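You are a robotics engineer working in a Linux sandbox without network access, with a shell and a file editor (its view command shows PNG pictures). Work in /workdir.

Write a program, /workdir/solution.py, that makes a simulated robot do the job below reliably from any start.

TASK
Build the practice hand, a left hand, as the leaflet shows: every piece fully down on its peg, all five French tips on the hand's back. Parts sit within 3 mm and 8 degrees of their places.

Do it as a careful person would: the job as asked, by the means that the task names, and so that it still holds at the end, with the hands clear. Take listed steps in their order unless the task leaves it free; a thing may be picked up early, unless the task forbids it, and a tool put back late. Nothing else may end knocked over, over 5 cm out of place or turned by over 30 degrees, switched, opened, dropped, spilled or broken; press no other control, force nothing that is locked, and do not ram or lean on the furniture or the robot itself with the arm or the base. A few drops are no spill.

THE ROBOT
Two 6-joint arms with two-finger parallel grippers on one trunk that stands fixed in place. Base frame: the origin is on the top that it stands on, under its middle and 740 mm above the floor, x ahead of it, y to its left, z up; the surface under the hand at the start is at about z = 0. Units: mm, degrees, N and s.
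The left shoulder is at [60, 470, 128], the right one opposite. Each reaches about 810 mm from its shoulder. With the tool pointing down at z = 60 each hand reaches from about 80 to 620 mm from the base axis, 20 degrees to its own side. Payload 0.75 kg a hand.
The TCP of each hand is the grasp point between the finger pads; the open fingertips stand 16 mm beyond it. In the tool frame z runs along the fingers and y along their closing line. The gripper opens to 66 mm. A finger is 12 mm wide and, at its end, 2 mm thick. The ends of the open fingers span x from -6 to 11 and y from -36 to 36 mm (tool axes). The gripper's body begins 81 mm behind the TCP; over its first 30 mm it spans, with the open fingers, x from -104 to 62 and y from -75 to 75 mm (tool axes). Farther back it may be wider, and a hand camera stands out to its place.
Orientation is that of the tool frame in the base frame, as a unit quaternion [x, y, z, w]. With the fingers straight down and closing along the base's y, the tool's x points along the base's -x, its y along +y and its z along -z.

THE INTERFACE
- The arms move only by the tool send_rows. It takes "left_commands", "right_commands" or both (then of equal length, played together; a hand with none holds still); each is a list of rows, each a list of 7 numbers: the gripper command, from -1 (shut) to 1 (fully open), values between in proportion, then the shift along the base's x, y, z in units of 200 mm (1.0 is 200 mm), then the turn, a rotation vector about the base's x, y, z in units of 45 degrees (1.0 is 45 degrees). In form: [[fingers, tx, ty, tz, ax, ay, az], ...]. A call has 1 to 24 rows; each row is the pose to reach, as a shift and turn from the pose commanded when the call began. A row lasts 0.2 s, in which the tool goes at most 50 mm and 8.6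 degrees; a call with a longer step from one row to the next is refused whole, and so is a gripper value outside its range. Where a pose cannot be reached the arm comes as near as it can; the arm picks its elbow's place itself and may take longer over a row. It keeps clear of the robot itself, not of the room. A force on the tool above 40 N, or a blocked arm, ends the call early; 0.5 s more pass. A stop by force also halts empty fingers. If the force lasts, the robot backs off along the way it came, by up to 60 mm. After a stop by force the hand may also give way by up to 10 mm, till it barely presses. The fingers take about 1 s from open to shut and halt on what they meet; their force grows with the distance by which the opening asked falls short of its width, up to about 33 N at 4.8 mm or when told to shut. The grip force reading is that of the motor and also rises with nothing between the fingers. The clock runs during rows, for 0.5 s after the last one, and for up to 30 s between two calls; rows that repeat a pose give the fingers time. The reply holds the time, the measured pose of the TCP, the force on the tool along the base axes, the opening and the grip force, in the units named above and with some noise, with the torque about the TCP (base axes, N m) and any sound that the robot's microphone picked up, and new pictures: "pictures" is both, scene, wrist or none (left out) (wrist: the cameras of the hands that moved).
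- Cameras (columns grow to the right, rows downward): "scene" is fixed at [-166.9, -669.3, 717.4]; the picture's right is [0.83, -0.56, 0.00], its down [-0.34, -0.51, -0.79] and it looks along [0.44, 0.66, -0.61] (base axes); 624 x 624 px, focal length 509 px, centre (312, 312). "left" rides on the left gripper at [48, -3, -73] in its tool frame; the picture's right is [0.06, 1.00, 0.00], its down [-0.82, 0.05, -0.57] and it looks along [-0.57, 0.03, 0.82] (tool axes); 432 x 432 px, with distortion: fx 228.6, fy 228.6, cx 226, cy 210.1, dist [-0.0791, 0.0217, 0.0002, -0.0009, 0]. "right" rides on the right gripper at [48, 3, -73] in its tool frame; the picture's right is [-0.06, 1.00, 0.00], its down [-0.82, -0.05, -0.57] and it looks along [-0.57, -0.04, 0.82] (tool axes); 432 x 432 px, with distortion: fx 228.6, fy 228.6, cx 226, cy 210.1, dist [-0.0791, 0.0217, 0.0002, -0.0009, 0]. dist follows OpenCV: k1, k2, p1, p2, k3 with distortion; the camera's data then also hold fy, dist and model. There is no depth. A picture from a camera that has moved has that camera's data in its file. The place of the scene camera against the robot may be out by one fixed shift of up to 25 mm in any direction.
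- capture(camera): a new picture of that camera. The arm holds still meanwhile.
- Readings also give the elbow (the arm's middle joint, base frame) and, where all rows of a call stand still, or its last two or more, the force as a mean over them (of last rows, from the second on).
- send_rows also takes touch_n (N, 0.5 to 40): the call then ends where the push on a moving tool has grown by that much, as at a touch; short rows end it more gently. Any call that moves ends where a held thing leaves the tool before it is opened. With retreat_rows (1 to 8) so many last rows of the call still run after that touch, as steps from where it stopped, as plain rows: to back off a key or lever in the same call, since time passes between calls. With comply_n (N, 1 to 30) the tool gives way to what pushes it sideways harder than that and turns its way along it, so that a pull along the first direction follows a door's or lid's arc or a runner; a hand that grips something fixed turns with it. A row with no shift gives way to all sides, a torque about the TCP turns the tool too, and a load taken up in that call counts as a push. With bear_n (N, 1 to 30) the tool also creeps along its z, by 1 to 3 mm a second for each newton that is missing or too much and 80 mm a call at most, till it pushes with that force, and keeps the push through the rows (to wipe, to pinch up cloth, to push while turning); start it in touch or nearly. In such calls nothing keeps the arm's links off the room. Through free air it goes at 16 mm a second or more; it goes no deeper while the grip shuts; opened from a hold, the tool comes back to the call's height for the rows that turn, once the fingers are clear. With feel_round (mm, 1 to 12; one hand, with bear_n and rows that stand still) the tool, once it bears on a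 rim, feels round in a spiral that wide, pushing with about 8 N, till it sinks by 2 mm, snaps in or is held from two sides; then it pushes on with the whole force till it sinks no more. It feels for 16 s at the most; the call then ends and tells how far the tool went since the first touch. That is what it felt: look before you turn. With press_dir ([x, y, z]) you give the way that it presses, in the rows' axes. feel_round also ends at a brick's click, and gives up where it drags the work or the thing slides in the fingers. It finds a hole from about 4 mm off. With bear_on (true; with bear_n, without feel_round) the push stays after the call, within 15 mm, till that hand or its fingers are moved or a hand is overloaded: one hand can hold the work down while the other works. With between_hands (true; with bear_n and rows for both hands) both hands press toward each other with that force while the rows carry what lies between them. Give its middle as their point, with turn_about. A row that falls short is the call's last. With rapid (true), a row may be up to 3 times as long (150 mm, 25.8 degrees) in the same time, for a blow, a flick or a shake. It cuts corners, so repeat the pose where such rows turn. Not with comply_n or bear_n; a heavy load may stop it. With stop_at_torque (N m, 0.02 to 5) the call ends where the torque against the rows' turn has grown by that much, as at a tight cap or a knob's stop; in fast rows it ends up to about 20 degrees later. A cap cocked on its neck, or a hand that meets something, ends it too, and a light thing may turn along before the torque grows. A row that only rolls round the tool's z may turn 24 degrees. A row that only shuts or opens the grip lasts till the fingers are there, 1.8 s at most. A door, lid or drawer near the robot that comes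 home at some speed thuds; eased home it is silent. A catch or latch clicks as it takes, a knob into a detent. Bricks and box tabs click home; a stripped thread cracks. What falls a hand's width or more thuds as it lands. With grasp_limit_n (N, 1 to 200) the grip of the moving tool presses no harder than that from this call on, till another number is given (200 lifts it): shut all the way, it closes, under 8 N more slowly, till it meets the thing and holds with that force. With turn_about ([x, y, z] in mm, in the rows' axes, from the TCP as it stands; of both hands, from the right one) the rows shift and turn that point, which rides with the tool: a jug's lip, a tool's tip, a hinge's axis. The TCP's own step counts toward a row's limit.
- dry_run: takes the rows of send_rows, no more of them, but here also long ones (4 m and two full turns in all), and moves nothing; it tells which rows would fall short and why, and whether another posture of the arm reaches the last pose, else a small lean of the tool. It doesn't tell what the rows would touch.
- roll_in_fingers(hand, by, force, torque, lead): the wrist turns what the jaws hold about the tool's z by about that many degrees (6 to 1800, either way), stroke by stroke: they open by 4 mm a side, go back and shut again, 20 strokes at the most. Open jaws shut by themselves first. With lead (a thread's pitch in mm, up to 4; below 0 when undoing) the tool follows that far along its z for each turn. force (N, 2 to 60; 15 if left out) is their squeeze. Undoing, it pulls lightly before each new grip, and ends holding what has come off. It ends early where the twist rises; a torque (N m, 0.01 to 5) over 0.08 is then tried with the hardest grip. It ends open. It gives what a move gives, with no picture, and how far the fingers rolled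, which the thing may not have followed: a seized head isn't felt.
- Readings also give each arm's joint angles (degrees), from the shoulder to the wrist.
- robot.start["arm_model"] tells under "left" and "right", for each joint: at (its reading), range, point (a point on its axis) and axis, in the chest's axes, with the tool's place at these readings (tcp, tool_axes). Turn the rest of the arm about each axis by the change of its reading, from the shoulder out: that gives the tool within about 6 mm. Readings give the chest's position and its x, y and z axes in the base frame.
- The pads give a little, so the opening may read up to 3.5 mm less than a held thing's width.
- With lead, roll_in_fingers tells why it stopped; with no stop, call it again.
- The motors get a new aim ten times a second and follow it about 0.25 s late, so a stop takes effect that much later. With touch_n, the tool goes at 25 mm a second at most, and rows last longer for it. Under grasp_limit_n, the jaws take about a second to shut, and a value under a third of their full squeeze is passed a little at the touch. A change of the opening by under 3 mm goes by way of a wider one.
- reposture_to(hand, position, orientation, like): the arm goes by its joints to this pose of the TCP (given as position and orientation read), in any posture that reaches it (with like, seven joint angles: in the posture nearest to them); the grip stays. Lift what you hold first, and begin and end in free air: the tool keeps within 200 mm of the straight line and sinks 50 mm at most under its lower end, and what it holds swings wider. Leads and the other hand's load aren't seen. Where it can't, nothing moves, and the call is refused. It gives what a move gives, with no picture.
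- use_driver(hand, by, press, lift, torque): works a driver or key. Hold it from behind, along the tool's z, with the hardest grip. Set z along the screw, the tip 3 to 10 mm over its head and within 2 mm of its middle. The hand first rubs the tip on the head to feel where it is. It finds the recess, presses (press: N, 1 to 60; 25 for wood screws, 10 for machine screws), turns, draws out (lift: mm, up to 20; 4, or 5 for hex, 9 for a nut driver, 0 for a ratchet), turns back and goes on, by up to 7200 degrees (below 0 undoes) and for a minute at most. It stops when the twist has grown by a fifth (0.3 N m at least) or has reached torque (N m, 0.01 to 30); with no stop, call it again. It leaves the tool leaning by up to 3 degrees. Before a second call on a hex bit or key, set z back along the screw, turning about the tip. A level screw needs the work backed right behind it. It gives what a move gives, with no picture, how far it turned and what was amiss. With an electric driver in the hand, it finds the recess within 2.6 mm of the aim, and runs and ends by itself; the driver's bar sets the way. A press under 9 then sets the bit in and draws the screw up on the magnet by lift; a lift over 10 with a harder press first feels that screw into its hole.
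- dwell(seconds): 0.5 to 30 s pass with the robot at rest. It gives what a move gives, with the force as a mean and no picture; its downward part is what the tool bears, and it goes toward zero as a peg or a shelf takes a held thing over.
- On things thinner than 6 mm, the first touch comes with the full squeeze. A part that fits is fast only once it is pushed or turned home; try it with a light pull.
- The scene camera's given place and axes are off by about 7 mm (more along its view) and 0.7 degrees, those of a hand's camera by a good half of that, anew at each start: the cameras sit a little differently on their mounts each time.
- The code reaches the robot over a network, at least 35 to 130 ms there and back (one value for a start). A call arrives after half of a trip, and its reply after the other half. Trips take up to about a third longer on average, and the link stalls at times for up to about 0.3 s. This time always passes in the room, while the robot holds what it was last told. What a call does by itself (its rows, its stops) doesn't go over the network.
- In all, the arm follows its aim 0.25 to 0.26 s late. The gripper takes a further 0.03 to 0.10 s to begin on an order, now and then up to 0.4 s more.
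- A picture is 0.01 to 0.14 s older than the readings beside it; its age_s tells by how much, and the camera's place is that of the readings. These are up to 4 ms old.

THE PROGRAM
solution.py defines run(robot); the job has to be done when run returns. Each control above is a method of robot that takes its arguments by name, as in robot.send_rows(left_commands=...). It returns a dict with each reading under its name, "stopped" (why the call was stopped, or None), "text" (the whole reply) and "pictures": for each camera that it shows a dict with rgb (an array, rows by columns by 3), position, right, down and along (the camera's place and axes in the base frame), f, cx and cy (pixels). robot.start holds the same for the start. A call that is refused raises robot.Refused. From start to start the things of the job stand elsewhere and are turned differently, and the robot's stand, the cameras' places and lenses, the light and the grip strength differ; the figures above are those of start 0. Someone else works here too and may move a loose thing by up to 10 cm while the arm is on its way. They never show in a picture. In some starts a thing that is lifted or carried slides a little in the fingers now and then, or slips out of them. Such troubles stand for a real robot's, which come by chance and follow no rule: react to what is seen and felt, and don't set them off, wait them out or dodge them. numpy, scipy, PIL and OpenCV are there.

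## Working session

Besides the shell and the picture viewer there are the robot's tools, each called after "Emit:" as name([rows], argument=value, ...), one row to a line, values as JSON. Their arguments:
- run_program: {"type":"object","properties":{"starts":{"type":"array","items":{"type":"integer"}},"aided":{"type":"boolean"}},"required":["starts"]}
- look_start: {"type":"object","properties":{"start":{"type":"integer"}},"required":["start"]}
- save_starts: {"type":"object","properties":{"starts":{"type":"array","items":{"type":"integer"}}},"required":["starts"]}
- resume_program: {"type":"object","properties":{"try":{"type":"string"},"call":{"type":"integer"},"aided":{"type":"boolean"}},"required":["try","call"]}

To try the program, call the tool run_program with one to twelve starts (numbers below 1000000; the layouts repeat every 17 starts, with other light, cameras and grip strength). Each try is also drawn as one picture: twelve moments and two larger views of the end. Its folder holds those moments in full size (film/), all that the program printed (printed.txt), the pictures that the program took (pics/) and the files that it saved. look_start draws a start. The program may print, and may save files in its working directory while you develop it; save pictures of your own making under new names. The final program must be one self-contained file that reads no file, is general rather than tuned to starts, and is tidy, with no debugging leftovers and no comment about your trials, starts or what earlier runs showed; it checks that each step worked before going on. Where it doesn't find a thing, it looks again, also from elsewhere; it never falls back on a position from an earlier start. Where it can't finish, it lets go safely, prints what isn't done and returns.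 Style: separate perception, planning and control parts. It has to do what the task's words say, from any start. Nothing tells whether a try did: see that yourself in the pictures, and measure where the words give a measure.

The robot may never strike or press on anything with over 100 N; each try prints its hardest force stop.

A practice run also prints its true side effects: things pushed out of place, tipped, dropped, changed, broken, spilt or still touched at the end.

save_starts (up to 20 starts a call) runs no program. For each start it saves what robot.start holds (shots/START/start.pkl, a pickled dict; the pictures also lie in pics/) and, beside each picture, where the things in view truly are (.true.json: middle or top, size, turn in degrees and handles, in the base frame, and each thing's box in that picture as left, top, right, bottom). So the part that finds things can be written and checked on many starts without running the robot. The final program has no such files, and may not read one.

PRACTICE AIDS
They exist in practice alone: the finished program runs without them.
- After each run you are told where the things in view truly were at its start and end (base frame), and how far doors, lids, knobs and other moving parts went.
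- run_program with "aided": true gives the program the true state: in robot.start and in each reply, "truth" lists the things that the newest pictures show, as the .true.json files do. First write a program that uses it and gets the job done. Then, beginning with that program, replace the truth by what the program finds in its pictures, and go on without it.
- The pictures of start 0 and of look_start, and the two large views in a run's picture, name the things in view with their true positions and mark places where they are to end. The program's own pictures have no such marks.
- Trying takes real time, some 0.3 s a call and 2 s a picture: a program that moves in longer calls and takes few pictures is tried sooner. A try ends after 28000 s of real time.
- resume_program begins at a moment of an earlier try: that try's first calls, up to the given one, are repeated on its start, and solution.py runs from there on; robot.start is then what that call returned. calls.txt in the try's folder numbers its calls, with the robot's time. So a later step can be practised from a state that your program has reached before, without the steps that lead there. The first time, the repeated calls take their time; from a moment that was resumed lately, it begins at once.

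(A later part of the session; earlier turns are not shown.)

```bash
cd /workdir && cat src/p_job.py src/m_moves.py
```

```text
# ========================================================================================= the job


class Seat:
    """The place of a piece on the one below it, which is given by its seat."""

    def __init__(self, name, kind, below, place, depth, rise=38.0):
        self.name, self.kind, self.below, self.place, self.depth, self.rise = name, kind, below, place, depth, rise
        self.piece, self.tries, self.sweeps = None, 0, 0

    @property
    def parent(self):
        return self.below.piece

    @property
    def pose(self):
        return (self.parent or self.below).pose @ self.place

    @property
    def ideal(self):
        """The pose that it would have if no peg had any play."""
        return self.below.ideal @ self.place if self.below else self.piece.pose

    def twist(self, pose):
        """The angle about the peg from the ideal pose, or from that turned round."""
        return wrap(yaw_of(inverse(self.ideal) @ pose), np.pi)

    def fill(self, piece):
        self.piece = piece
        if gap_between(self.place, piece.local)[1] > 90 * DEG:
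            piece.turn_round()

    def fault(self):
        """What is wrong here, if anything."""
        if self.piece is None:
            return "is not on"
        far, angle = gap_between(self.place, self.piece.local)
        return "does not sit right" if far > 3 or max(angle, abs(self.twist(self.piece.pose))) > 8 * DEG else None


def leaflet_seats(stand):
    """The seats in the leaflet's order."""
    base, fingers = Seat("base", "stand", None, None, 0), ("little", "ring", "middle", "index")
    base.piece = stand
    wrist = Seat("wrist piece", "wrist piece", base, shift(z=18), 18, 45)
    cuff = Seat("cuff", "cuff", base, shift(z=17.8), 0, 85)
    palm = Seat("palm", "palm", wrist, shift(z=44), 18, 45)
    thumb = Seat("thumb joint", "thumb joint", palm, THUMB_ROOT, 12)
    longs = [Seat(f"{name} finger's long joint", "long joint", palm, place, 11) for name, place in zip(fingers, KNUCKLES)]
    shorts = [Seat(f"{name} finger's short joint", "short joint", below, shift(z=36), 11) for name, below in zip(fingers, longs)]
    tips = [Seat(f"{name} fingertip", "fingertip", below, shift(z=21), 11) for name, below in zip(fingers, shorts)]
    return [wrist, cuff, palm, thumb, *longs, *shorts, Seat("thumb tip", "thumb tip", thumb, shift(z=28), 12), *tips]


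class Job:
    """Decides what to do next, and deals with what goes wrong."""
    TRIES_A_SEAT, SWEEPS_A_SEAT, SECONDS = 24, 3, 7000

    def __init__(self, robot):
        self.world = World(robot.start)
        self.workers = {hand: Worker(robot, self.world, hand) for hand in HANDS}
        self.scout = Scout(robot, self.world, self.workers)
        self.seats, self.astray, self.transfer, self.shaken = [], [], None, False

    def empty_seats(self):
        return [seat for seat in self.seats if seat.piece is None]

    def fresh_look(self, piece):
        """What stands in a loose piece's place, seen from close by; or None."""
        place, found = piece.middle, self.scout.inspect(piece)
        if found is None and len(self.world.loose()) < len(self.empty_seats()):
            self.astray.append(place)
        return found

    def find(self, seat):
        """A loose piece for this seat, freshly looked at; or None, after a step of the search for one."""
        loose, kind = self.world.loose(), seat.kind
        pieces = [piece for piece in loose if piece.kind == kind]
        spare = [piece for piece in loose if sum(other.kind == piece.kind for other in loose) >
                 sum(empty.kind == piece.kind for empty in self.empty_seats())]
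        doubtful = [piece for piece in spare if not piece.inspected]
        if self.astray:
            self.scout.search(self.astray.pop())
        elif pieces:
            found = self.fresh_look(min(pieces, key=lambda piece: (piece.failures // 2, not piece.under_way, not stands(piece.pose))))
            return found if found and found.kind == kind else None
        elif doubtful:
            self.fresh_look(min(doubtful, key=lambda piece: stands(piece.pose)))
        else:
            seat.sweeps += 1
            self.scout.search_everywhere()
        return None

    def move(self, piece, transfer, seat=None):
        """Carries out a transfer. If that fails, the hand is freed again."""
        log("MOVE", seat and seat.name, piece.kind, piece.middle.round(), stands(piece.pose), transfer.hand, f"{transfer.cost:.1f}", "seat" if transfer.end.seat else stands(transfer.end.pose))  #dbg
        worker, piece.under_way, self.transfer = self.scout.alone(transfer.hand), seat is not None, transfer
        try:
            worker.take(piece, transfer)
            if transfer.end.seat:
                Fitting(worker, next(other for other in self.workers.values() if other is not worker), seat, transfer).carry_out()
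            else:
                worker.put_down(transfer)
        except Trouble as trouble:
            print(f"{seat.name if seat else piece.kind}: {trouble}")
            log("    TROUBLE", trouble, worker.tool.pose[:3, 3].round())  #dbg
            piece.failures += 1
            self.shaken = isinstance(trouble, Shaken)
            self.free_hand(piece, isinstance(trouble, Lost))
        finally:
            if seat and piece.parent is seat.parent and piece in self.world.things:
                seat.fill(piece)

    def free_hand(self, piece, lost):
        """Puts down what the hand still grips, draws it back and notes where to look for a lost piece."""
        transfer, worker = self.transfer, self.workers[self.transfer.hand]
        worker.arm.fingers(worker.arm.asked)
        if worker.grips():
            worker.lift_off(transfer.end)
            with contextlib.suppress(Trouble):
                self.scout.alone(worker.hand)
            refuge = None if lost else Planner(self.world, piece).refuge(worker.hand, transfer.grasp.slipped(piece))
            for way, sure in ((refuge, True), (refuge, False), (transfer.undone(), False)):
                if way and worker.grips():
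                    with contextlib.suppress(Trouble):
                        worker.put_down(way, sure)
        if lost or worker.held:
            self.astray.append(piece.middle)
            self.world.remove(piece)
        if worker.arm.asked == 0 or Space(self.world, worker.hand).room(worker.arm.joints, worker.arm.opening) < 15:
            worker.arm.fingers(max(worker.arm.asked, transfer.openings[0]))
            with contextlib.suppress(Trouble):
                worker.back_off()

    def set_aside(self, piece):
        """Moves a loose piece to a free spot, if it can."""
        piece = self.fresh_look(piece)
        transfer = piece and Planner(self.world, piece).aside(self.empty_seats())
        if transfer:
            self.move(piece, transfer)

    def hemmed_in(self):
        """A loose piece that the growing hand would put out of reach; or None."""
        for piece in self.world.loose():
            seats = self.empty_seats()
            last = max([0] + [n for n, seat in enumerate(seats) if seat.kind == piece.kind])
            if last and piece.failures < 3 and np.linalg.norm((piece.pose - self.world.stand.pose)[:2, 3]) < 200:
                if not Planner(self.world, piece, seats[:last]).can_take() and Planner(self.world, piece).can_take():
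                    return piece
        return None

    def advance(self, seat):
        """Brings a piece onto the seat, or a step nearer to it."""
        piece = self.hemmed_in()
        if piece:
            piece.failures += 1
            return self.set_aside(piece)
        piece = self.find(seat)
        transfer = piece and Planner(self.world, piece).to_seat(seat)
        if transfer:
            self.move(piece, transfer, seat)
        elif piece:
            log("NOPLAN", piece.kind, piece.middle.round())  #dbg
            piece.failures += 2
            near = [other for other in self.world.loose() if other is not piece and np.linalg.norm(other.middle - piece.middle) < 110]
            if near:
                self.set_aside(min(near, key=lambda other: np.linalg.norm(other.middle - piece.middle)))
        return None

    def review(self):
        """Looks over the hand, and empties the seats whose pieces are not seen on them."""
        world, filled = self.world, [seat for seat in self.seats if seat.piece]
        views = self.scout.look_at_hand(world.stand)
        world.stand.loosen(spread(3, 0, 0, 4) * self.shaken)
        world.rattle(0.6)
        world.check(views, COARSE if self.shaken else MEDIUM)
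        self.shaken = False
        keep(views)  #dbg
        log("REVIEW", len(views), *[f"{agreement(views, seat.piece):.2f}" for seat in filled])  #dbg
        log("TWIST", *[f"{seat.twist(seat.piece.pose) / DEG:.0f}" for seat in filled])  #dbg
        for seat in filled if len(views) > 1 else ():
            if seat.parent is None or agreement(views, seat.piece) < 0.2:
                world.remove(seat.piece)
                seat.piece = None

    def next_seat(self):
        """The first empty seat that is not given up; or None."""
        return next((seat for seat in self.empty_seats()
                     if seat.parent and seat.tries < self.TRIES_A_SEAT and seat.sweeps < self.SWEEPS_A_SEAT), None)

    def build(self):
        self.scout.survey()
        self.seats = leaflet_seats(self.world.stand)
        while self.next_seat() and max(worker.arm.reply["clock"] for worker in self.workers.values()) < self.SECONDS:
            seat = self.next_seat()
            seat.tries += 1
            try:
                self.advance(seat)
                if self.shaken or not self.next_seat():
                    self.review()
            except Trouble as trouble:
                print(f"{seat.name}: {trouble}")
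                log("    TROUBLE2", trouble)  #dbg
                self.world.forget_views()

    def finish(self):
        """Leaves both hands open and clear, and says what is not done."""
        for worker in self.workers.values():
            if worker.held:
                self.free_hand(worker.held, False)
            with contextlib.suppress(Trouble):
                worker.go(worker.home, OPEN)
        faults = [f"the {seat.name} {seat.fault()}" for seat in self.seats if seat.fault()]
        print("The practice hand is built." if self.seats and not faults else "Not done: " + ("; ".join(faults) or "the whole hand"))


def run(robot):
    job = Job(robot)
    try:
        job.build()
    except (Trouble, np.linalg.LinAlgError, ValueError) as trouble:
        print(f"Giving up: {trouble}")
    job.finish()
class Lost(Trouble):
    """A piece is not where it was believed to be."""


class Shaken(Trouble):
    """The pieces on the stand are not as they were believed to be."""


class Worker:
    """One arm that finds its way round the room and handles pieces."""

    def __init__(self, robot, world, hand):
        self.world, self.hand, self.tool, self.arm = world, hand, world.tools[hand], Arm(robot, world, hand)
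        self.home = joints_for(hand, shift(270, -420 * SIDE[hand], 290) @ facing(0, 0))

    @property
    def held(self):
        return next((thing for thing in self.world.things if thing.parent is self.tool), None)

    def grips(self):
        return self.held is not None and self.arm.opening > 2.5

    def load(self):
        return Shell([(HULLS[self.held.kind], self.held.local)]) if self.held else None

    def expect(self, stopped):
        if stopped:
            raise Trouble(f"the {self.hand} arm was stopped: {stopped}")

    def travel(self, joints, opening=None, space=None, patient=False):
        """Goes there, and sets the jaws, if there is a free way."""
        arm, space, load = self.arm, space or Space(self.world, self.hand), self.load()
        opening = arm.asked if opening is None else opening
        early = opening <= arm.asked or space.room(arm.joints, opening) > 8
        if abs(joints - arm.joints).max() > 2.5 * DEG:
            widest = max(arm.opening, opening * early)
            path = Router(space, arm.joints, joints, widest, load).path(patient)
            if path is None:
                return False
            arm.asked = opening if early else arm.asked
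            self.expect(arm.follow(space.paced(arm.joints, path, widest, load)))
            if abs(joints - arm.joints).max() > 4 * DEG:
                log("    short", ((joints - arm.joints) / DEG).round(), (joints / DEG).round(), arm.reply["text"][:300])  #dbg
                raise Trouble(f"the {self.hand} arm fell short")
        if arm.asked != opening:
            arm.fingers(opening)
        return True

    def go(self, joints, opening=None):
        if not in_range(joints) or not self.travel(joints, opening, patient=True):
            log("    no way", (self.arm.joints / DEG).round(), (joints / DEG).round(), [round(Space(self.world, self.hand).room(q, self.arm.asked, self.load())) for q in (self.arm.joints, joints)])  #dbg
            raise Trouble(f"the {self.hand} arm finds no way")

    def park(self):
        self.go(self.home)

    def face(self, target, distance, wish, lowest=0.0, room=15.0):
        """Goes to where the camera sees a point, if it can."""
        space = Space(self.world, self.hand)
        postures = list(itertools.islice(viewpoints(self.world, space, np.array(target), distance, wish, lowest, room), 3))
        return any(self.travel(joints, OPEN, space) for joints in postures) or any(self.travel(joints, OPEN, space, True) for joints in postures[:1])

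    def line_up(self, approach, height):
        """Turns the tool till the approach will end square to its goal."""
        space = Space(self.world, self.hand, parked=True)
        for _ in range(2):
            log(f"    askew {approach.askew() / DEG:.1f}", tw(approach.offset()), level=2)  #dbg
            if approach.askew() > 12 * DEG:
                self.go(approach.entry(height))
            elif approach.askew() > 1.8 * DEG:
                self.expect(self.arm.follow([approach.entry(height)], pace=12))
        if space.room(approach.end(), self.arm.opening) < -1.5:
            raise Trouble(f"the {self.held.kind} sits badly in the jaws")

    def observe(self, piece, stages, helper=None):
        """Looks and corrects the belief. Returns the views."""
        views = [worker.arm.look() for worker in (self, helper) if worker]
        self.world.forget_views()
        if self.held and not self.grips():
            raise Lost(f"the {piece.kind} has slipped out of the jaws")
        self.world.check(views, stages)
        keep(views)  #dbg
        log("      seen", *[f"{agreement([view], piece):.2f}" for view in views], level=2)  #dbg
        return views

    def take(self, piece, transfer):
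        """Grips a loose piece and lifts it."""
        grasp, grip = transfer.grasp, shift(*PAD) @ turn(0, np.pi)
        planned = transfer.start.pose @ grasp.pose @ grip
        spot = carry(grasp.pose, PAD)
        approach = Approach(self.arm, lambda: grip, lambda: make_pose(planned[:3, :3], carry(piece.pose, spot)))
        self.go(approach.entry(BACK), transfer.openings[0])
        piece.loosen(spread(1, 0, 0, 1))
        for stages, height, tolerance, slack in ((MEDIUM, 12, 2, 4), (FINE, 0, 1, 1.5)):
            if agreement(self.observe(piece, stages), piece) < 0.35:
                raise Lost(f"the {piece.kind} is no longer there")
            approach.close_in(height, tolerance, slack)
        log("    grasp", tw(approach.offset()))  #dbg
        if np.linalg.norm(approach.offset()[:3]) > 3:
            raise Trouble(f"the jaws did not get round the {piece.kind}")
        self.arm.fingers(0)
        log(f"    width {self.arm.opening} of {grasp.width:.1f}")  #dbg
        if not max(-7, 2.5 - grasp.width) < self.arm.opening - grasp.width < 4:
            raise Lost(f"the jaws did not close on the {piece.kind}")
        piece.put(self.tool, inverse(self.tool.pose) @ piece.pose, spread(1, 1, 2, 4), shift(*spot))
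        self.observe(piece, FINE)
        self.expect(self.arm.glide(shift(z=25) @ self.tool.pose))
        self.check_hold()
        log("    hold", tw(twist_of(inverse(shift(*PAD)) @ piece.local @ grasp.pose @ shift(*PAD))))  #dbg

    def check_hold(self):
        """Measures anew how the piece sits in the jaws."""
        piece, view = self.held, self.arm.look()
        self.world.forget_views()
        if not self.grips():
            raise Lost(f"the {piece.kind} has slipped out of the jaws")
        score = refit_held(self.world, view, piece)
        keep([view])  #dbg
        if score < 0.3:
            raise Lost(f"the {piece.kind} is not seen in the jaws")

    def lift_off(self, station):
        """Raises the held piece if it is at or just over a station."""
        x, y, z = (inverse(station.above) @ self.held.pose)[:3, 3]
        if station.seat and np.hypot(x, y) < 20 and z < 0:
            with contextlib.suppress(Trouble):
                self.arm.glide(shift(*-z * station.pose[:3, 2]) @ self.tool.pose, pace=6)

    def back_off(self):
        """Draws the jaws straight back, unless that would bring the arm up against something."""
        space, back = Space(self.world, self.hand), self.tool.pose @ shift(z=-BACK)
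        here, there = (space.room(joints, self.arm.opening) for joints in (self.arm.joints, self.tool.readings_for(back)))
        if there > min(here, 0) - 3:
            self.expect(self.arm.glide(back))

    def put_down(self, transfer, sure=True):
        """Sets the held piece on a free spot. Unless sure of the hold, it goes by feel."""
        piece, station = self.held, transfer.end
        level = inverse(station.pose) @ shift(*carry(station.pose, MIDDLES[piece.kind]))
        approach = Approach(self.arm, lambda: piece.local @ level, lambda: station.pose @ level)
        self.go(approach.entry(25))
        if sure:
            self.check_hold()
            self.line_up(approach, 25)
        approach.close_in(3, 2.5)
        approach.press(4)
        log("    down", tw(approach.offset()))  #dbg
        pose = shift(*approach.offset()[:2]) @ station.pose
        self.arm.fingers(transfer.openings[1])
        piece.put(None, pose, spread(2, 0.3, 0.5, 4))
        self.back_off()


class Fitting:
    """Pushes a held piece down on its peg, while the other arm's camera watches from the side."""
    AIMS = [(0, 0)] * 5 + [(0.9, 0), (-0.9, 0), (0, 0.9), (0, -0.9), (0, 0)]

    def __init__(self, worker, helper, seat, transfer):
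        self.world, self.worker, self.helper, self.seat, self.transfer = worker.world, worker, helper, seat, transfer
        self.piece, self.aim = worker.held, (0, 0)
        self.place = seat.place @ turn(2, np.pi * (gap_between(seat.pose, transfer.end.pose)[1] > 90 * DEG))
        self.approach = Approach(worker.arm, lambda: self.piece.local, self.goal)

    def goal(self):
        """On the peg, and as little twisted against the stand as the peg's play allows."""
        pose = self.seat.parent.pose @ self.place
        return pose @ shift(*self.aim) @ turn(2, -np.clip(self.seat.twist(pose), -2 * DEG, 2 * DEG))

    def place_on_seat(self):
        return (inverse(self.seat.pose) @ self.piece.pose)[:3, 3]

    def look(self, doubt, rattle):
        """Looks from both sides, allowing for so much movement of the piece and of those on the stand."""
        self.piece.loosen(doubt)
        self.world.rattle(rattle)
        views = self.worker.observe(self.piece, MEDIUM if rattle > 0.2 else FINE, self.helper)
        log("    seen ", tw(twist_of(inverse(self.seat.parent.pose @ self.place) @ self.piece.pose)), f"{agreement(views, self.seat.parent):.2f}", level=2)  #dbg
        return views

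    def look_at_peg(self, doubt, rattle):
        """The same, while the piece hovers. Makes sure of the one below it, and tells how well the piece was seen."""
        views = self.look(doubt, rattle)
        for stages in (MEDIUM, COARSE):
            if agreement(views, self.seat.parent) < 0.35:
                self.world.stand.loosen(spread(2, 0, 0, 3))
                self.world.rattle(1.0)
                self.world.check(views, stages)
                log("    refit", f"{agreement(views, self.seat.parent):.2f}")  #dbg
        if agreement(views, self.seat.parent) < 0.2:
            raise Shaken(f"the {self.seat.below.name} is not seen in its place")
        return agreement(views, self.piece)

    def arrive(self):
        worker, seat, approach, high = self.worker, self.seat, self.approach, self.seat.depth + 27
        worker.go(approach.entry(high) if seat.rise <= high + 1 else worker.tool.readings_for(self.transfer.end.above @ inverse(self.piece.local)))
        worker.check_hold()
        if seat.rise > high + 1:
            worker.expect(worker.arm.glide(worker.tool.pose_at(approach.entry(high)), touch_n=20))
        worker.line_up(approach, high)
        approach.close_in(seat.depth + 12, 1.5, 4)
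        mouth = carry(seat.pose, (0, 0, seat.depth + 4))
        own = unit(mouth - self.world.cameras[worker.hand].pose[:3, 3])
        wish = unhidden(self.world, mouth, [self.piece, seat.parent], 70 * DEG, [own], worker.hand)
        if not any(self.helper.face(mouth, distance, wish, 60, 25) for distance in (190, 240)):
            self.helper = None
        if self.look_at_peg(spread(0.3, 0.3, 1, 1), 0.3) < 0.45:
            worker.check_hold()
            self.look(spread(0.3, 0.3, 1, 1), 0.0)

    def try_on(self):
        """Centres the piece over the peg and presses. Tells whether it went well on."""
        approach, depth = self.approach, self.seat.depth
        if approach.askew() > 2.2 * DEG:
            approach.close_in(depth + 10, 3, 4)
            self.worker.line_up(approach, depth + 12)
        approach.close_in(depth + 4, 1.0, 2.5)
        self.look_at_peg(spread(0.2, 0.2, 0.5, 0.5), 0.15)
        approach.close_in(depth + 2.5, 0.7, 2)
        log("    gate ", tw(approach.offset()), bool(self.helper))  #dbg
        for force in (6, 8, 12, 16):
            approach.press(force)
            x, y, z = approach.offset()[:3]
            log("    felt ", tw(approach.offset()), bool(approach.arm.reply["stopped"]))  #dbg
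            if z < 1.2 or abs(z - depth) < 1.3 and (force > 6 or np.hypot(x, y) > 1):
                break
        self.look(spread(0.5, 1.5, 2, 2), 0.6)
        x, y, z = self.place_on_seat()
        if z < 0.5 * depth or z < 2 and np.hypot(x, y) < 1.3:
            return True
        approach.inch((0, 0, depth + 6 - z), 30)
        self.world.rattle(0.4)
        return False

    def release(self):
        """Lets go. A piece that then does not sit square and fully down is gripped again and set right."""
        worker, piece, seat = self.worker, self.piece, self.seat
        for again in (True, True, False):
            worker.arm.fingers(self.transfer.openings[1])
            before = twist_of(inverse(seat.parent.pose @ self.place) @ piece.pose)
            piece.put(seat.parent, self.place, spread(0.5 if seat.depth else 1.5, 2, 1.2, 3))
            self.world.belief.mean[piece.slot] = before * (0.5, 0.5, 0.5, 0, 0, 0.5)
            views = self.look(np.zeros(6), 0.4)
            log("    left ", tw(twist_of(inverse(self.place) @ piece.local)), f"{agreement(views, piece):.2f} {seat.twist(piece.pose) / DEG:.1f}")  #dbg
            (x, y, z), twist = self.place_on_seat(), seat.twist(piece.pose)
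            if z < 1.5 and np.hypot(x, y) < 2 and abs(twist) < 4.5 * DEG or not again:
                break
            worker.arm.fingers(0)
            piece.put(worker.tool, inverse(worker.tool.pose) @ piece.pose, spread(0.5, 0.5, 1, 2))
            if abs(twist) > 3 * DEG:
                worker.expect(worker.arm.glide(piece.pose @ turn(2, -twist) @ inverse(piece.local)))
            self.approach.press(16)
        worker.back_off()
        if agreement(self.look(spread(0.2, 0.5, 0.5, 1), 0.3), piece) < 0.3:
            raise Lost(f"the {piece.kind} did not stay on")

    def carry_out(self):
        self.arrive()
        for self.aim in self.AIMS:
            if self.try_on():
                return self.release()
        raise Trouble(f"the {self.piece.kind} does not go on")
```

```bash
cd /workdir && cat src/k_control.py src/g_space.py
```

```text
# ========================================================================================= control


class Trouble(Exception):
    """A step did not work out."""


class Arm:
    """Turns paths of joint readings into rows, allowing for the joints' sag and friction."""
    FRICTION = np.array([0.28, 0.53, 0.45, 0.2, 0.17, 0.33]) * DEG
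    SAG = np.array([0, 0.135, 0.2, 0.65, 0.45, 0]) * DEG

    def __init__(self, robot, world, hand):
        self.robot, self.world, self.hand, self.tool = robot, world, hand, world.tools[hand]
        self.lead, self.asked, self.reply = np.zeros(6), OPEN, robot.start
        self.aim = self.resting(self.joints)

    @property
    def joints(self):
        return self.tool.stance.joints

    @property
    def opening(self):
        return self.tool.stance.opening

    def resting(self, joints):
        """The aim at which the joints rest without friction."""
        return joints - self.SAG * (self.tool.torques(joints) + Tool.USUAL_TORQUE)

    def split(self, path, pace):
        """Cuts a path into steps that fit into rows."""
        steps, last = [], self.joints
        for joints in path:
            count = 1
            while True:
                pieces = np.linspace(last, joints, count + 1)
                poses = [tool_pose(self.hand, piece) for piece in pieces]
                gaps = np.array([gap_between(a, b) for a, b in zip(poses, poses[1:])])
                excess = (gaps / (pace, 6.3 * DEG)).max()
                if excess <= 1:
                    break
                count = max(count + 1, int(count * excess))
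            steps, last = steps + list(pieces[1:]), joints
        return steps

    def play(self, steps, **options):
        """One call, with a row for each step."""
        last, before, aims = self.joints, self.joints, []
        for joints in steps:
            self.lead, last = np.clip(self.lead + (joints - last) / (0.04 * DEG), -1, 1), joints
            aims.append(self.resting(joints) + self.FRICTION * self.lead)
        reply = self.send(aims, **options)
        excess = self.aim - self.resting(self.joints)
        sliding = (self.joints - before) * self.lead > 0.15 * DEG
        expected = np.where(sliding, self.FRICTION * self.lead, np.clip(excess, -self.FRICTION, self.FRICTION))
        self.aim = self.aim - (excess - expected) * (1.0 if reply["stopped"] or abs(last - before).max() > 3 * DEG else 0.7)
        return reply

    def send(self, aims, **options):
        """One call, with a row for each aim of the joints."""
        start, rows = tool_pose(self.hand, self.aim), []
        far, angle = gap_between(start, tool_pose(self.hand, aims[0]))
        lead_in = np.linspace(self.aim, aims[0], int(max(far / 45, angle / (8 * DEG))) + 2)[1:-1]
        for pose in (tool_pose(self.hand, aim) for aim in (*lead_in, *aims)):
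            swing = Rotation.from_matrix(pose[:3, :3] @ start[:3, :3].T).as_rotvec() / (45 * DEG)
            rows.append([2 * self.asked / OPEN - 1, *(pose[:3, 3] - start[:3, 3]) / 200, *swing])
        try:
            self.reply = self.robot.send_rows(**{self.hand + "_commands": np.array(rows, float).tolist()}, **options)
        except self.robot.Refused as refusal:
            raise Trouble(f"a move was refused: {refusal}") from refusal
        self.aim = aims[-1]
        for hand in HANDS:
            joints, coarse = joints_for(hand, read_pose(self.reply, hand)), read_joints(self.reply, hand)
            self.world.note(hand, joints if np.allclose(joints, coarse, atol=DEG) else coarse, self.reply[hand + "_gripper_width"])
        return self.reply

    def follow(self, path, pace=34.0, **options):
        """Goes along a path and comes to rest. Returns why it was stopped, if it was."""
        steps = self.split(path, pace)
        steps.append(steps[-1])
        while steps:
            turned = np.cumsum([gap_between(tool_pose(self.hand, a), tool_pose(self.hand, b))[1] for a, b in zip([self.joints] + steps, steps)])
            count = min(22, int(np.sum(turned < 150 * DEG)))
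            reply, steps = self.play(steps[:count], **options), steps[count:]
            if reply["stopped"]:
                return reply["stopped"]
        return None

    def glide(self, pose, pace=15.0, **options):
        """Moves the tool along a straight line."""
        start = self.tool.pose
        far, angle = gap_between(start, pose)
        count = int(max(far / pace, angle / (5 * DEG))) + 1
        path = [self.tool.readings_for(blend(start, pose, n / count), nearby=True) for n in range(1, count + 1)]
        if np.isnan(path).any():
            raise Trouble("a pose is out of reach")
        return self.follow(path, **options)

    def fingers(self, opening, **options):
        self.asked = float(np.clip(opening, 0, OPEN))
        return self.send([self.aim] * 2, **options)

    def look(self):
        """A view from the hand's camera, taken together with the readings."""
        return self.world.view(self.hand, self.send([self.aim], pictures="wrist")["pictures"][self.hand])


class Approach:
    """Brings a frame that rides with the tool down the z axis of a goal.

    The joints stick and slip, so the last part of the way is made by three of them alone, in small steps.
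    rider gives the frame in the tool's axes and goal gives a pose in the room, both as now believed.
    """
    TRIOS = ([0, 2, 4], [0, 1, 2], [0, 1, 4], [2, 3, 4])
    PLAY = np.array([0.45, 0.85, 0.48, 0.32, 0.27, 0.53]) * DEG

    def __init__(self, arm, rider, goal):
        self.arm, self.tool, self.rider, self.goal = arm, arm.tool, rider, goal
        levers = self.levers(self.end())
        self.trio = min(self.TRIOS, key=lambda trio: np.linalg.norm(np.linalg.pinv(levers[:, trio])) * (1 + (trio != self.TRIOS[0])))

    def end(self):
        joints = self.tool.readings_for(self.goal() @ inverse(self.rider()), nearby=True)
        if np.isnan(joints).any():
            raise Trouble("a pose is out of reach")
        return joints

    def offset(self):
        """The rider's twist from the goal, in the goal's axes."""
        return twist_of(inverse(self.goal()) @ self.tool.pose @ self.rider())

    def levers(self, joints):
        """How each joint shifts the rider, in the goal's axes."""
        frames = joint_frames(self.arm.hand, self.tool.bent(joints))
        twists = joint_twists(self.arm.hand, frames)
        return self.goal()[:3, :3].T @ (twists[:3] + np.cross(twists[3:].T, (frames[-1] @ self.rider())[:3, 3]).T)

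    def stepped(self, joints, step):
        def place(angles):
            return (inverse(self.goal()) @ self.tool.pose_at(angles) @ self.rider())[:3, 3]
        wanted, joints = place(joints) + step, joints.copy()
        for _ in range(3):
            joints[self.trio] += np.linalg.solve(self.levers(joints)[:, self.trio], wanted - place(joints))
        return joints

    def entry(self, height):
        """The joint angles from which the three joints lead down to the goal."""
        return self.stepped(self.end(), (0, 0, height))

    def askew(self):
        """The angle by which the rider would miss the goal, coming from here."""
        arrival = self.tool.pose_at(self.stepped(self.arm.joints, -self.offset()[:3]))
        return gap_between(arrival, self.tool.pose_at(self.end()))[1]

    def inch(self, step, force):
        """Shifts the rider by a step, of which the part sideways comes first. Says whether it met something."""
        arm, before, aim = self.arm, self.arm.joints, self.arm.aim
        count = int(np.linalg.norm(step) / 4) + 1
        changes = np.array([self.stepped(before, np.multiply(step, (1, 1, n / count))) - before for n in range(1, count + 1)])
        if abs(np.diff(changes, axis=0, prepend=0)).max() > 4 * DEG or not 10 * DEG < (before + changes[-1])[4] < 125 * DEG:
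            raise Trouble("the arm is too cramped for fine work")
        back = changes[-1] * arm.lead < 0
        slight = back & (abs(changes[-1]) * np.linalg.norm(self.levers(before) * [[1], [1], [0.2]], axis=0) < 0.3)
        lead0 = arm.lead.copy()  #dbg
        arm.lead = np.where(back & ~slight, np.sign(changes[-1]), arm.lead)
        jump = self.PLAY * arm.lead * (back & ~slight)
        stopped = arm.send(list(aim + jump + changes * ~slight), touch_n=force)["stopped"]
        if stopped:
            arm.aim = aim + jump + arm.joints - before
        log("INCH", arm.hand, int(bool(stopped)), *np.r_[before / DEG, lead0, changes[-1] * ~slight / DEG, jump / DEG, (arm.joints - before) / DEG].round(3), level=3)  #dbg
        return bool(stopped)

    def close_in(self, height, tolerance, slack=1.5):
        """Comes down to a height, give or take the slack, and centred within the tolerance."""
        touches = 0
        for _ in range(14):
            x, y, z = self.offset()[:3] - (0, 0, height)
            log(f"      {x:.2f} {y:.2f} {z:.1f}", level=2)  #dbg
            if touches > 2 or np.hypot(x, y) < tolerance and -slack < z < slack:
                break
            share = 0 if -slack < z < 0 else 0.6 if np.hypot(x, y) < 2 * tolerance else 0.4
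            touches += self.inch((-0.7 * x, -0.7 * y, -share * z), 17)

    def press(self, force):
        """Goes on to a little beyond the goal, till it meets something."""
        x, y, z = self.offset()[:3]
        self.inch((-0.6 * x, -0.6 * y, -z - 2.5), force)


# ================================================================================= planning: space

JOINT_RANGE = np.array([(-170, 170), (-100, 66), (20, 173), (-170, 170), (14, 122), (-170, 170)]) * DEG
WALLS = np.array([375.0, 595.0])
CRUISE = 65.0
LEVERS = np.array([500, 450, 400, 170, 200, 110])
GRIPPER_BODY = [Solid(box((-35, 29), (-77, 77), (-116, -80))), Solid(box((0, 63), (-25, 25), (-125, -79))),
                Solid(np.vstack([box((-106, 0), (-28, 28), (-135, -88)), box((-60, 0), (-28, 28), (-80,))])),
                Solid(box((-45, 45), (-42, 42), (-235, -110)))]


def facing(yaw, tilt):
    """Fingers down, then swung by the tilt toward the yaw's direction; the camera is on the low side."""
    return turn(2, yaw) @ turn(1, np.pi - tilt)


def in_range(joints):
    return np.all((JOINT_RANGE[:, 0] < joints) & (joints < JOINT_RANGE[:, 1]), -1)


def rod(start, end, radius):
    """Balls (x, y, z, radius) along a line."""
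    count = int(np.linalg.norm(np.subtract(end, start)) / (0.5 * radius)) + 2
    return np.c_[np.linspace(start, end, count), np.full(count, radius)]


class Shell:
    """Convex solids at poses, joined for quick distances."""

    def __init__(self, placed):
        planes = [solid.planes @ inverse(pose) for solid, pose in placed]
        self.planes, self.starts = np.float32(np.vstack(planes)), np.cumsum([0] + [len(group) for group in planes[:-1]])
        self.points = np.vstack([carry(pose, solid.points) for solid, pose in placed])
        self.middle = (self.points.min(0) + self.points.max(0)) / 2
        self.radius = np.linalg.norm(self.points - self.middle, axis=1).max()

    def distance(self, pose, balls, cap=60.0):
        local = (balls[:, :3] - pose[:3, 3]) @ pose[:3, :3]
        near = np.linalg.norm(local - self.middle, axis=1) - balls[:, 3] < self.radius + cap
        if not near.any():
            return cap
        heights = self.planes[:, :3] @ np.float32(local[near].T) + self.planes[:, 3:]
        return min(float((np.maximum.reduceat(heights, self.starts).min(0) - balls[near, 3]).min()), cap)


BODY_SHELL = Shell([(solid, np.eye(4)) for solid in GRIPPER_BODY])
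BODY_CLOUD = skin_points(GRIPPER_BODY, 25)


@functools.lru_cache(64)
def jaw_shell(opening):
    return Shell([(solid, shift(y=side * opening / 2)) for side, solids in JAWS.items() for solid in solids])


def arm_balls(hand, joints):
    frames = joint_frames(hand, joints)
    shoulder, elbow, wrist = (frames[n][:3, 3] for n in (1, 2, 4))
    crook = carry(frames[1], (0, 0, UPPER_ARM[2]))
    return np.vstack([rod(shoulder, crook, 38), rod(crook, elbow, 50), rod(elbow, wrist, 42)])


def fixture_balls(board, leaflet):
    """The mast, the arms' feet, the board's studs and the leaflet, which leans behind the board."""
    ring = oval(1, 1, 0, power=2, count=16)
    balls = [np.c_[ring * 30 + (0, 0, z), np.full(16, 14)] for z in (8, 24, 40)]
    balls += [rod((0, 0, 50), (-5, 0, 100), 36), rod((-5, 0, 100), (-170, 0, 470), 28)]
    for hand in HANDS:
        foot = SHOULDER[hand] * (1, 1, 0)
        balls += [np.c_[oval(a, a, z, power=2, count=32) + foot, np.full(32, 15)] for a, z in ((97, 5), (57, 25), (57, 46), (57, 67))]
        balls += [rod(foot + (0, 0, 100), foot + (0, 0, 125), 62), rod(foot + (-70, 0, 20), foot + (-170, 0, 20), 65)]
    sheet = carry(leaflet @ SHEET, box((7,), np.linspace(-203, 203, 28), np.linspace(0, 298, 21)))
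    balls += [rod(*carry(leaflet @ SHEET, box((4,), (y,), (0, 300))), 9) for y in (-209, 209)]
    studs = np.array(STUDS)
    return np.vstack(balls + [np.c_[sheet, np.full(len(sheet), 12)], np.c_[carry(board, studs[:, :3]), studs[:, 3]]])


class Space:
    """The room as one arm meets it at present."""
    BODY_MARGIN, ARM_MARGIN = 3.0, 8.0

    def __init__(self, world, hand, without=(), parked=False, coming=()):
        """Parked: the other arm will have gone out of the way. Coming: seats that count as filled."""
        self.hand, self.tool, self.board = hand, world.tools[hand], world.board.pose
        leaflets = [self.board @ shift(175, y) for y in (-90, 90)] if world.leaflet is None else [world.leaflet]
        balls = [fixture_balls(self.board, leaflet) for leaflet in leaflets] + [world.clutter]
        things = [thing for thing in world.things if thing.kind != "board" and thing not in without and thing.parent is not self.tool]
        for thing in [*things, *coming]:
            cloud = CLOUDS[thing.kind]
            balls.append(np.c_[carry(thing.pose, cloud), np.full(len(cloud), 0.5)])
        for other in world.tools.values():
            if other is not self.tool and not parked:
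                grip = carry(other.pose, np.vstack([BODY_CLOUD, jaw_shell(round(other.stance.opening)).points]))
                balls += [np.c_[grip, np.full(len(grip), 25)], arm_balls(other.hand, other.stance.joints) + (0, 0, 0, 15)]
        self.balls = np.vstack(balls)
        far = np.linalg.norm(self.balls[:, :2] - SHOULDER[hand][:2], axis=1) > 260
        self.tall = thinned(self.balls[far & (self.balls[:, 2] > 50)], 18)

    def floor(self, points):
        return floor_under(self.board, points, 4)

    def walls(self, points):
        return (WALLS - carry(inverse(self.board), points)[:, :2]).min(1)

    def shell_room(self, shell, pose):
        points = carry(pose, shell.points)
        return min(shell.distance(pose, self.balls), (points[:, 2] - self.floor(points)).min(), self.walls(points).min())

    def room(self, joints, opening, load=None):
        """How far the arm, its gripper and the shell that it holds stay from everything."""
        if not in_range(joints):
            return -100.0
        pose, arm = self.tool.pose_at(joints), arm_balls(self.hand, joints)
        gaps = [self.shell_room(jaw_shell(round(opening)), pose), self.shell_room(BODY_SHELL, pose) - self.BODY_MARGIN,
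                (cdist(arm[:, :3], self.tall[:, :3]) - arm[:, 3:] - self.tall[:, 3]).min() - self.ARM_MARGIN,
                (self.walls(arm[:, :3]) - arm[:, 3]).min()]
        return min(gaps + ([self.shell_room(load, pose)] if load else []))

    def sweep(self, start, end, step=14.0):
        """Joint angles along the straight line in joint space."""
        count = int(np.ceil(abs(end - start) @ LEVERS / step * 0.6)) + 1
        return np.linspace(start, end, count + 1)[1:]

    def paced(self, start, path, opening, load):
        """Cuts a path into steps, which are the shorter the tighter the way is."""
        steps = []
        for a, b in zip([start] + path, path):
            fine = np.vstack([a, self.sweep(a, b, 7)])
            rooms = np.array([self.room(joints, opening, load) for joints in fine])
            tips = np.array([self.tool.pose_at(joints)[:3, 3] for joints in fine])
            lengths = np.maximum(np.linalg.norm(np.diff(tips, axis=0), axis=1), 110 * abs(np.diff(fine, axis=0)).max(1))
            rows = np.r_[0, np.cumsum(lengths / np.clip(1.2 * np.minimum(rooms[1:], rooms[:-1]), 7, 34) + 1e-9)]
            shares = np.interp(np.linspace(0, rows[-1], int(rows[-1]) + 2)[1:], rows, np.linspace(0, 1, len(fine)))
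            steps += [a + share * (b - a) for share in shares] + [b] * int(rooms[-1] < 30)
        return steps


class Router:
    """Finds a free path between two postures. Near its ends it may be as tight and as low as they are."""

    def __init__(self, space, start, end, opening, load):
        self.space, self.tool, self.opening, self.load = space, space.tool, opening, load
        self.start, self.end, self.known, self.margin, self.widening = tuple(start), tuple(end), {}, 0.0, 0.0
        self.ends = [(self.tool.pose_at(joints), space.room(joints, opening, load)) for joints in (start, end)]
        self.underside = np.vstack([shell.points for shell in (jaw_shell(round(opening)), BODY_SHELL, load) if shell])

    def height(self, pose):
        return (self.underside @ pose[2, :3]).min() + pose[2, 3]

    def free(self, a, b):
        if (a, b) not in self.known:
            path = self.space.sweep(np.array(a), np.array(b))
            self.known[a, b] = all(map(self.roomy, itertools.chain(path[::-8], path)))
        return self.known[a, b]

    def roomy(self, joints):
        pose = self.tool.pose_at(joints)
        ways = [(pose[:3, 3] - at[:3, 3], at, room) for at, room in self.ends]
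        lowest = min([CRUISE] + [self.height(at) - 3 + 2 * self.widening * np.hypot(*way[:2]) for way, at, _ in ways])
        need = min([self.margin] + [max(room, room * (1 - far / 30) if room < 0 else 0) - 1.5 + self.widening * far
                                    for way, _, room in ways for far in [np.linalg.norm(way)]])
        return self.height(pose) > lowest and self.space.room(joints, self.opening, self.load) > need

    def plain_ways(self):
        """Straight, over the middle, or up from either end."""
        yield []
        for rise in (40, 90, 160):
            yield [self.tool.readings_for(shift(z=rise) @ self.tool.pose_at(np.add(self.start, self.end) / 2))]
        outs, ins = ([self.tool.readings_for(shift(z=rise) @ pose @ shift(z=-back)) for rise in (30, 70, 130) for back in (0, 40)]
                     for pose, _ in self.ends)
        yield from ([via] for via in outs + ins)
        yield from ([a, b] for a, b in itertools.product(outs, ins))

    def grown_way(self, tries):
        """Grows a tree of free steps from each end till the two see each other."""
        trees, dice = [{self.start: [self.start]}, {self.end: [self.end]}], np.random.default_rng(len(self.known))
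        for n in range(tries):
            own, other = trees[n % 2], trees[1 - n % 2]
            base = list(own)[int(len(own) * dice.random() ** 0.5)]
            node = tuple(base + (dice.normal(size=6) - (0, 0.5, 0, 0, 0, 0)) * dice.uniform(8, 70) / LEVERS)
            if self.free(base, node):
                own[node] = own[base] + [node]
                nearest = min(other, key=lambda joints: np.linalg.norm(np.subtract(joints, node) * LEVERS))
                if self.free(node, nearest):
                    return self.shortened((own[node] + other[nearest][::-1])[::-1 if n % 2 else 1])
        return None

    def shortened(self, stops):
        if len(stops) == 1:
            return []
        far = next((n for n in range(len(stops) - 1, 1, -1) if self.free(stops[0], stops[n])), 1)
        return [np.array(stops[far])] + self.shortened(stops[far:])

    def path(self, patient):
        """A list of joint angles, or None."""
        if self.ends[1][1] < -5:
            return None
        for tries in (0, 700)[:1 + patient]:
            for self.margin, self.widening in ((22, 0.15), (14, 0.07), (10, 0.03)):
                self.known = {}
                for vias in filter(lambda vias: all(map(in_range, vias)), () if tries else self.plain_ways()):
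                    stops = [self.start, *map(tuple, vias), self.end]
                    if all(map(self.free, stops, stops[1:])):
                        return [np.array(stop) for stop in stops[1:]]
                path = self.grown_way(tries)
                if path:
                    return path
        return None
```

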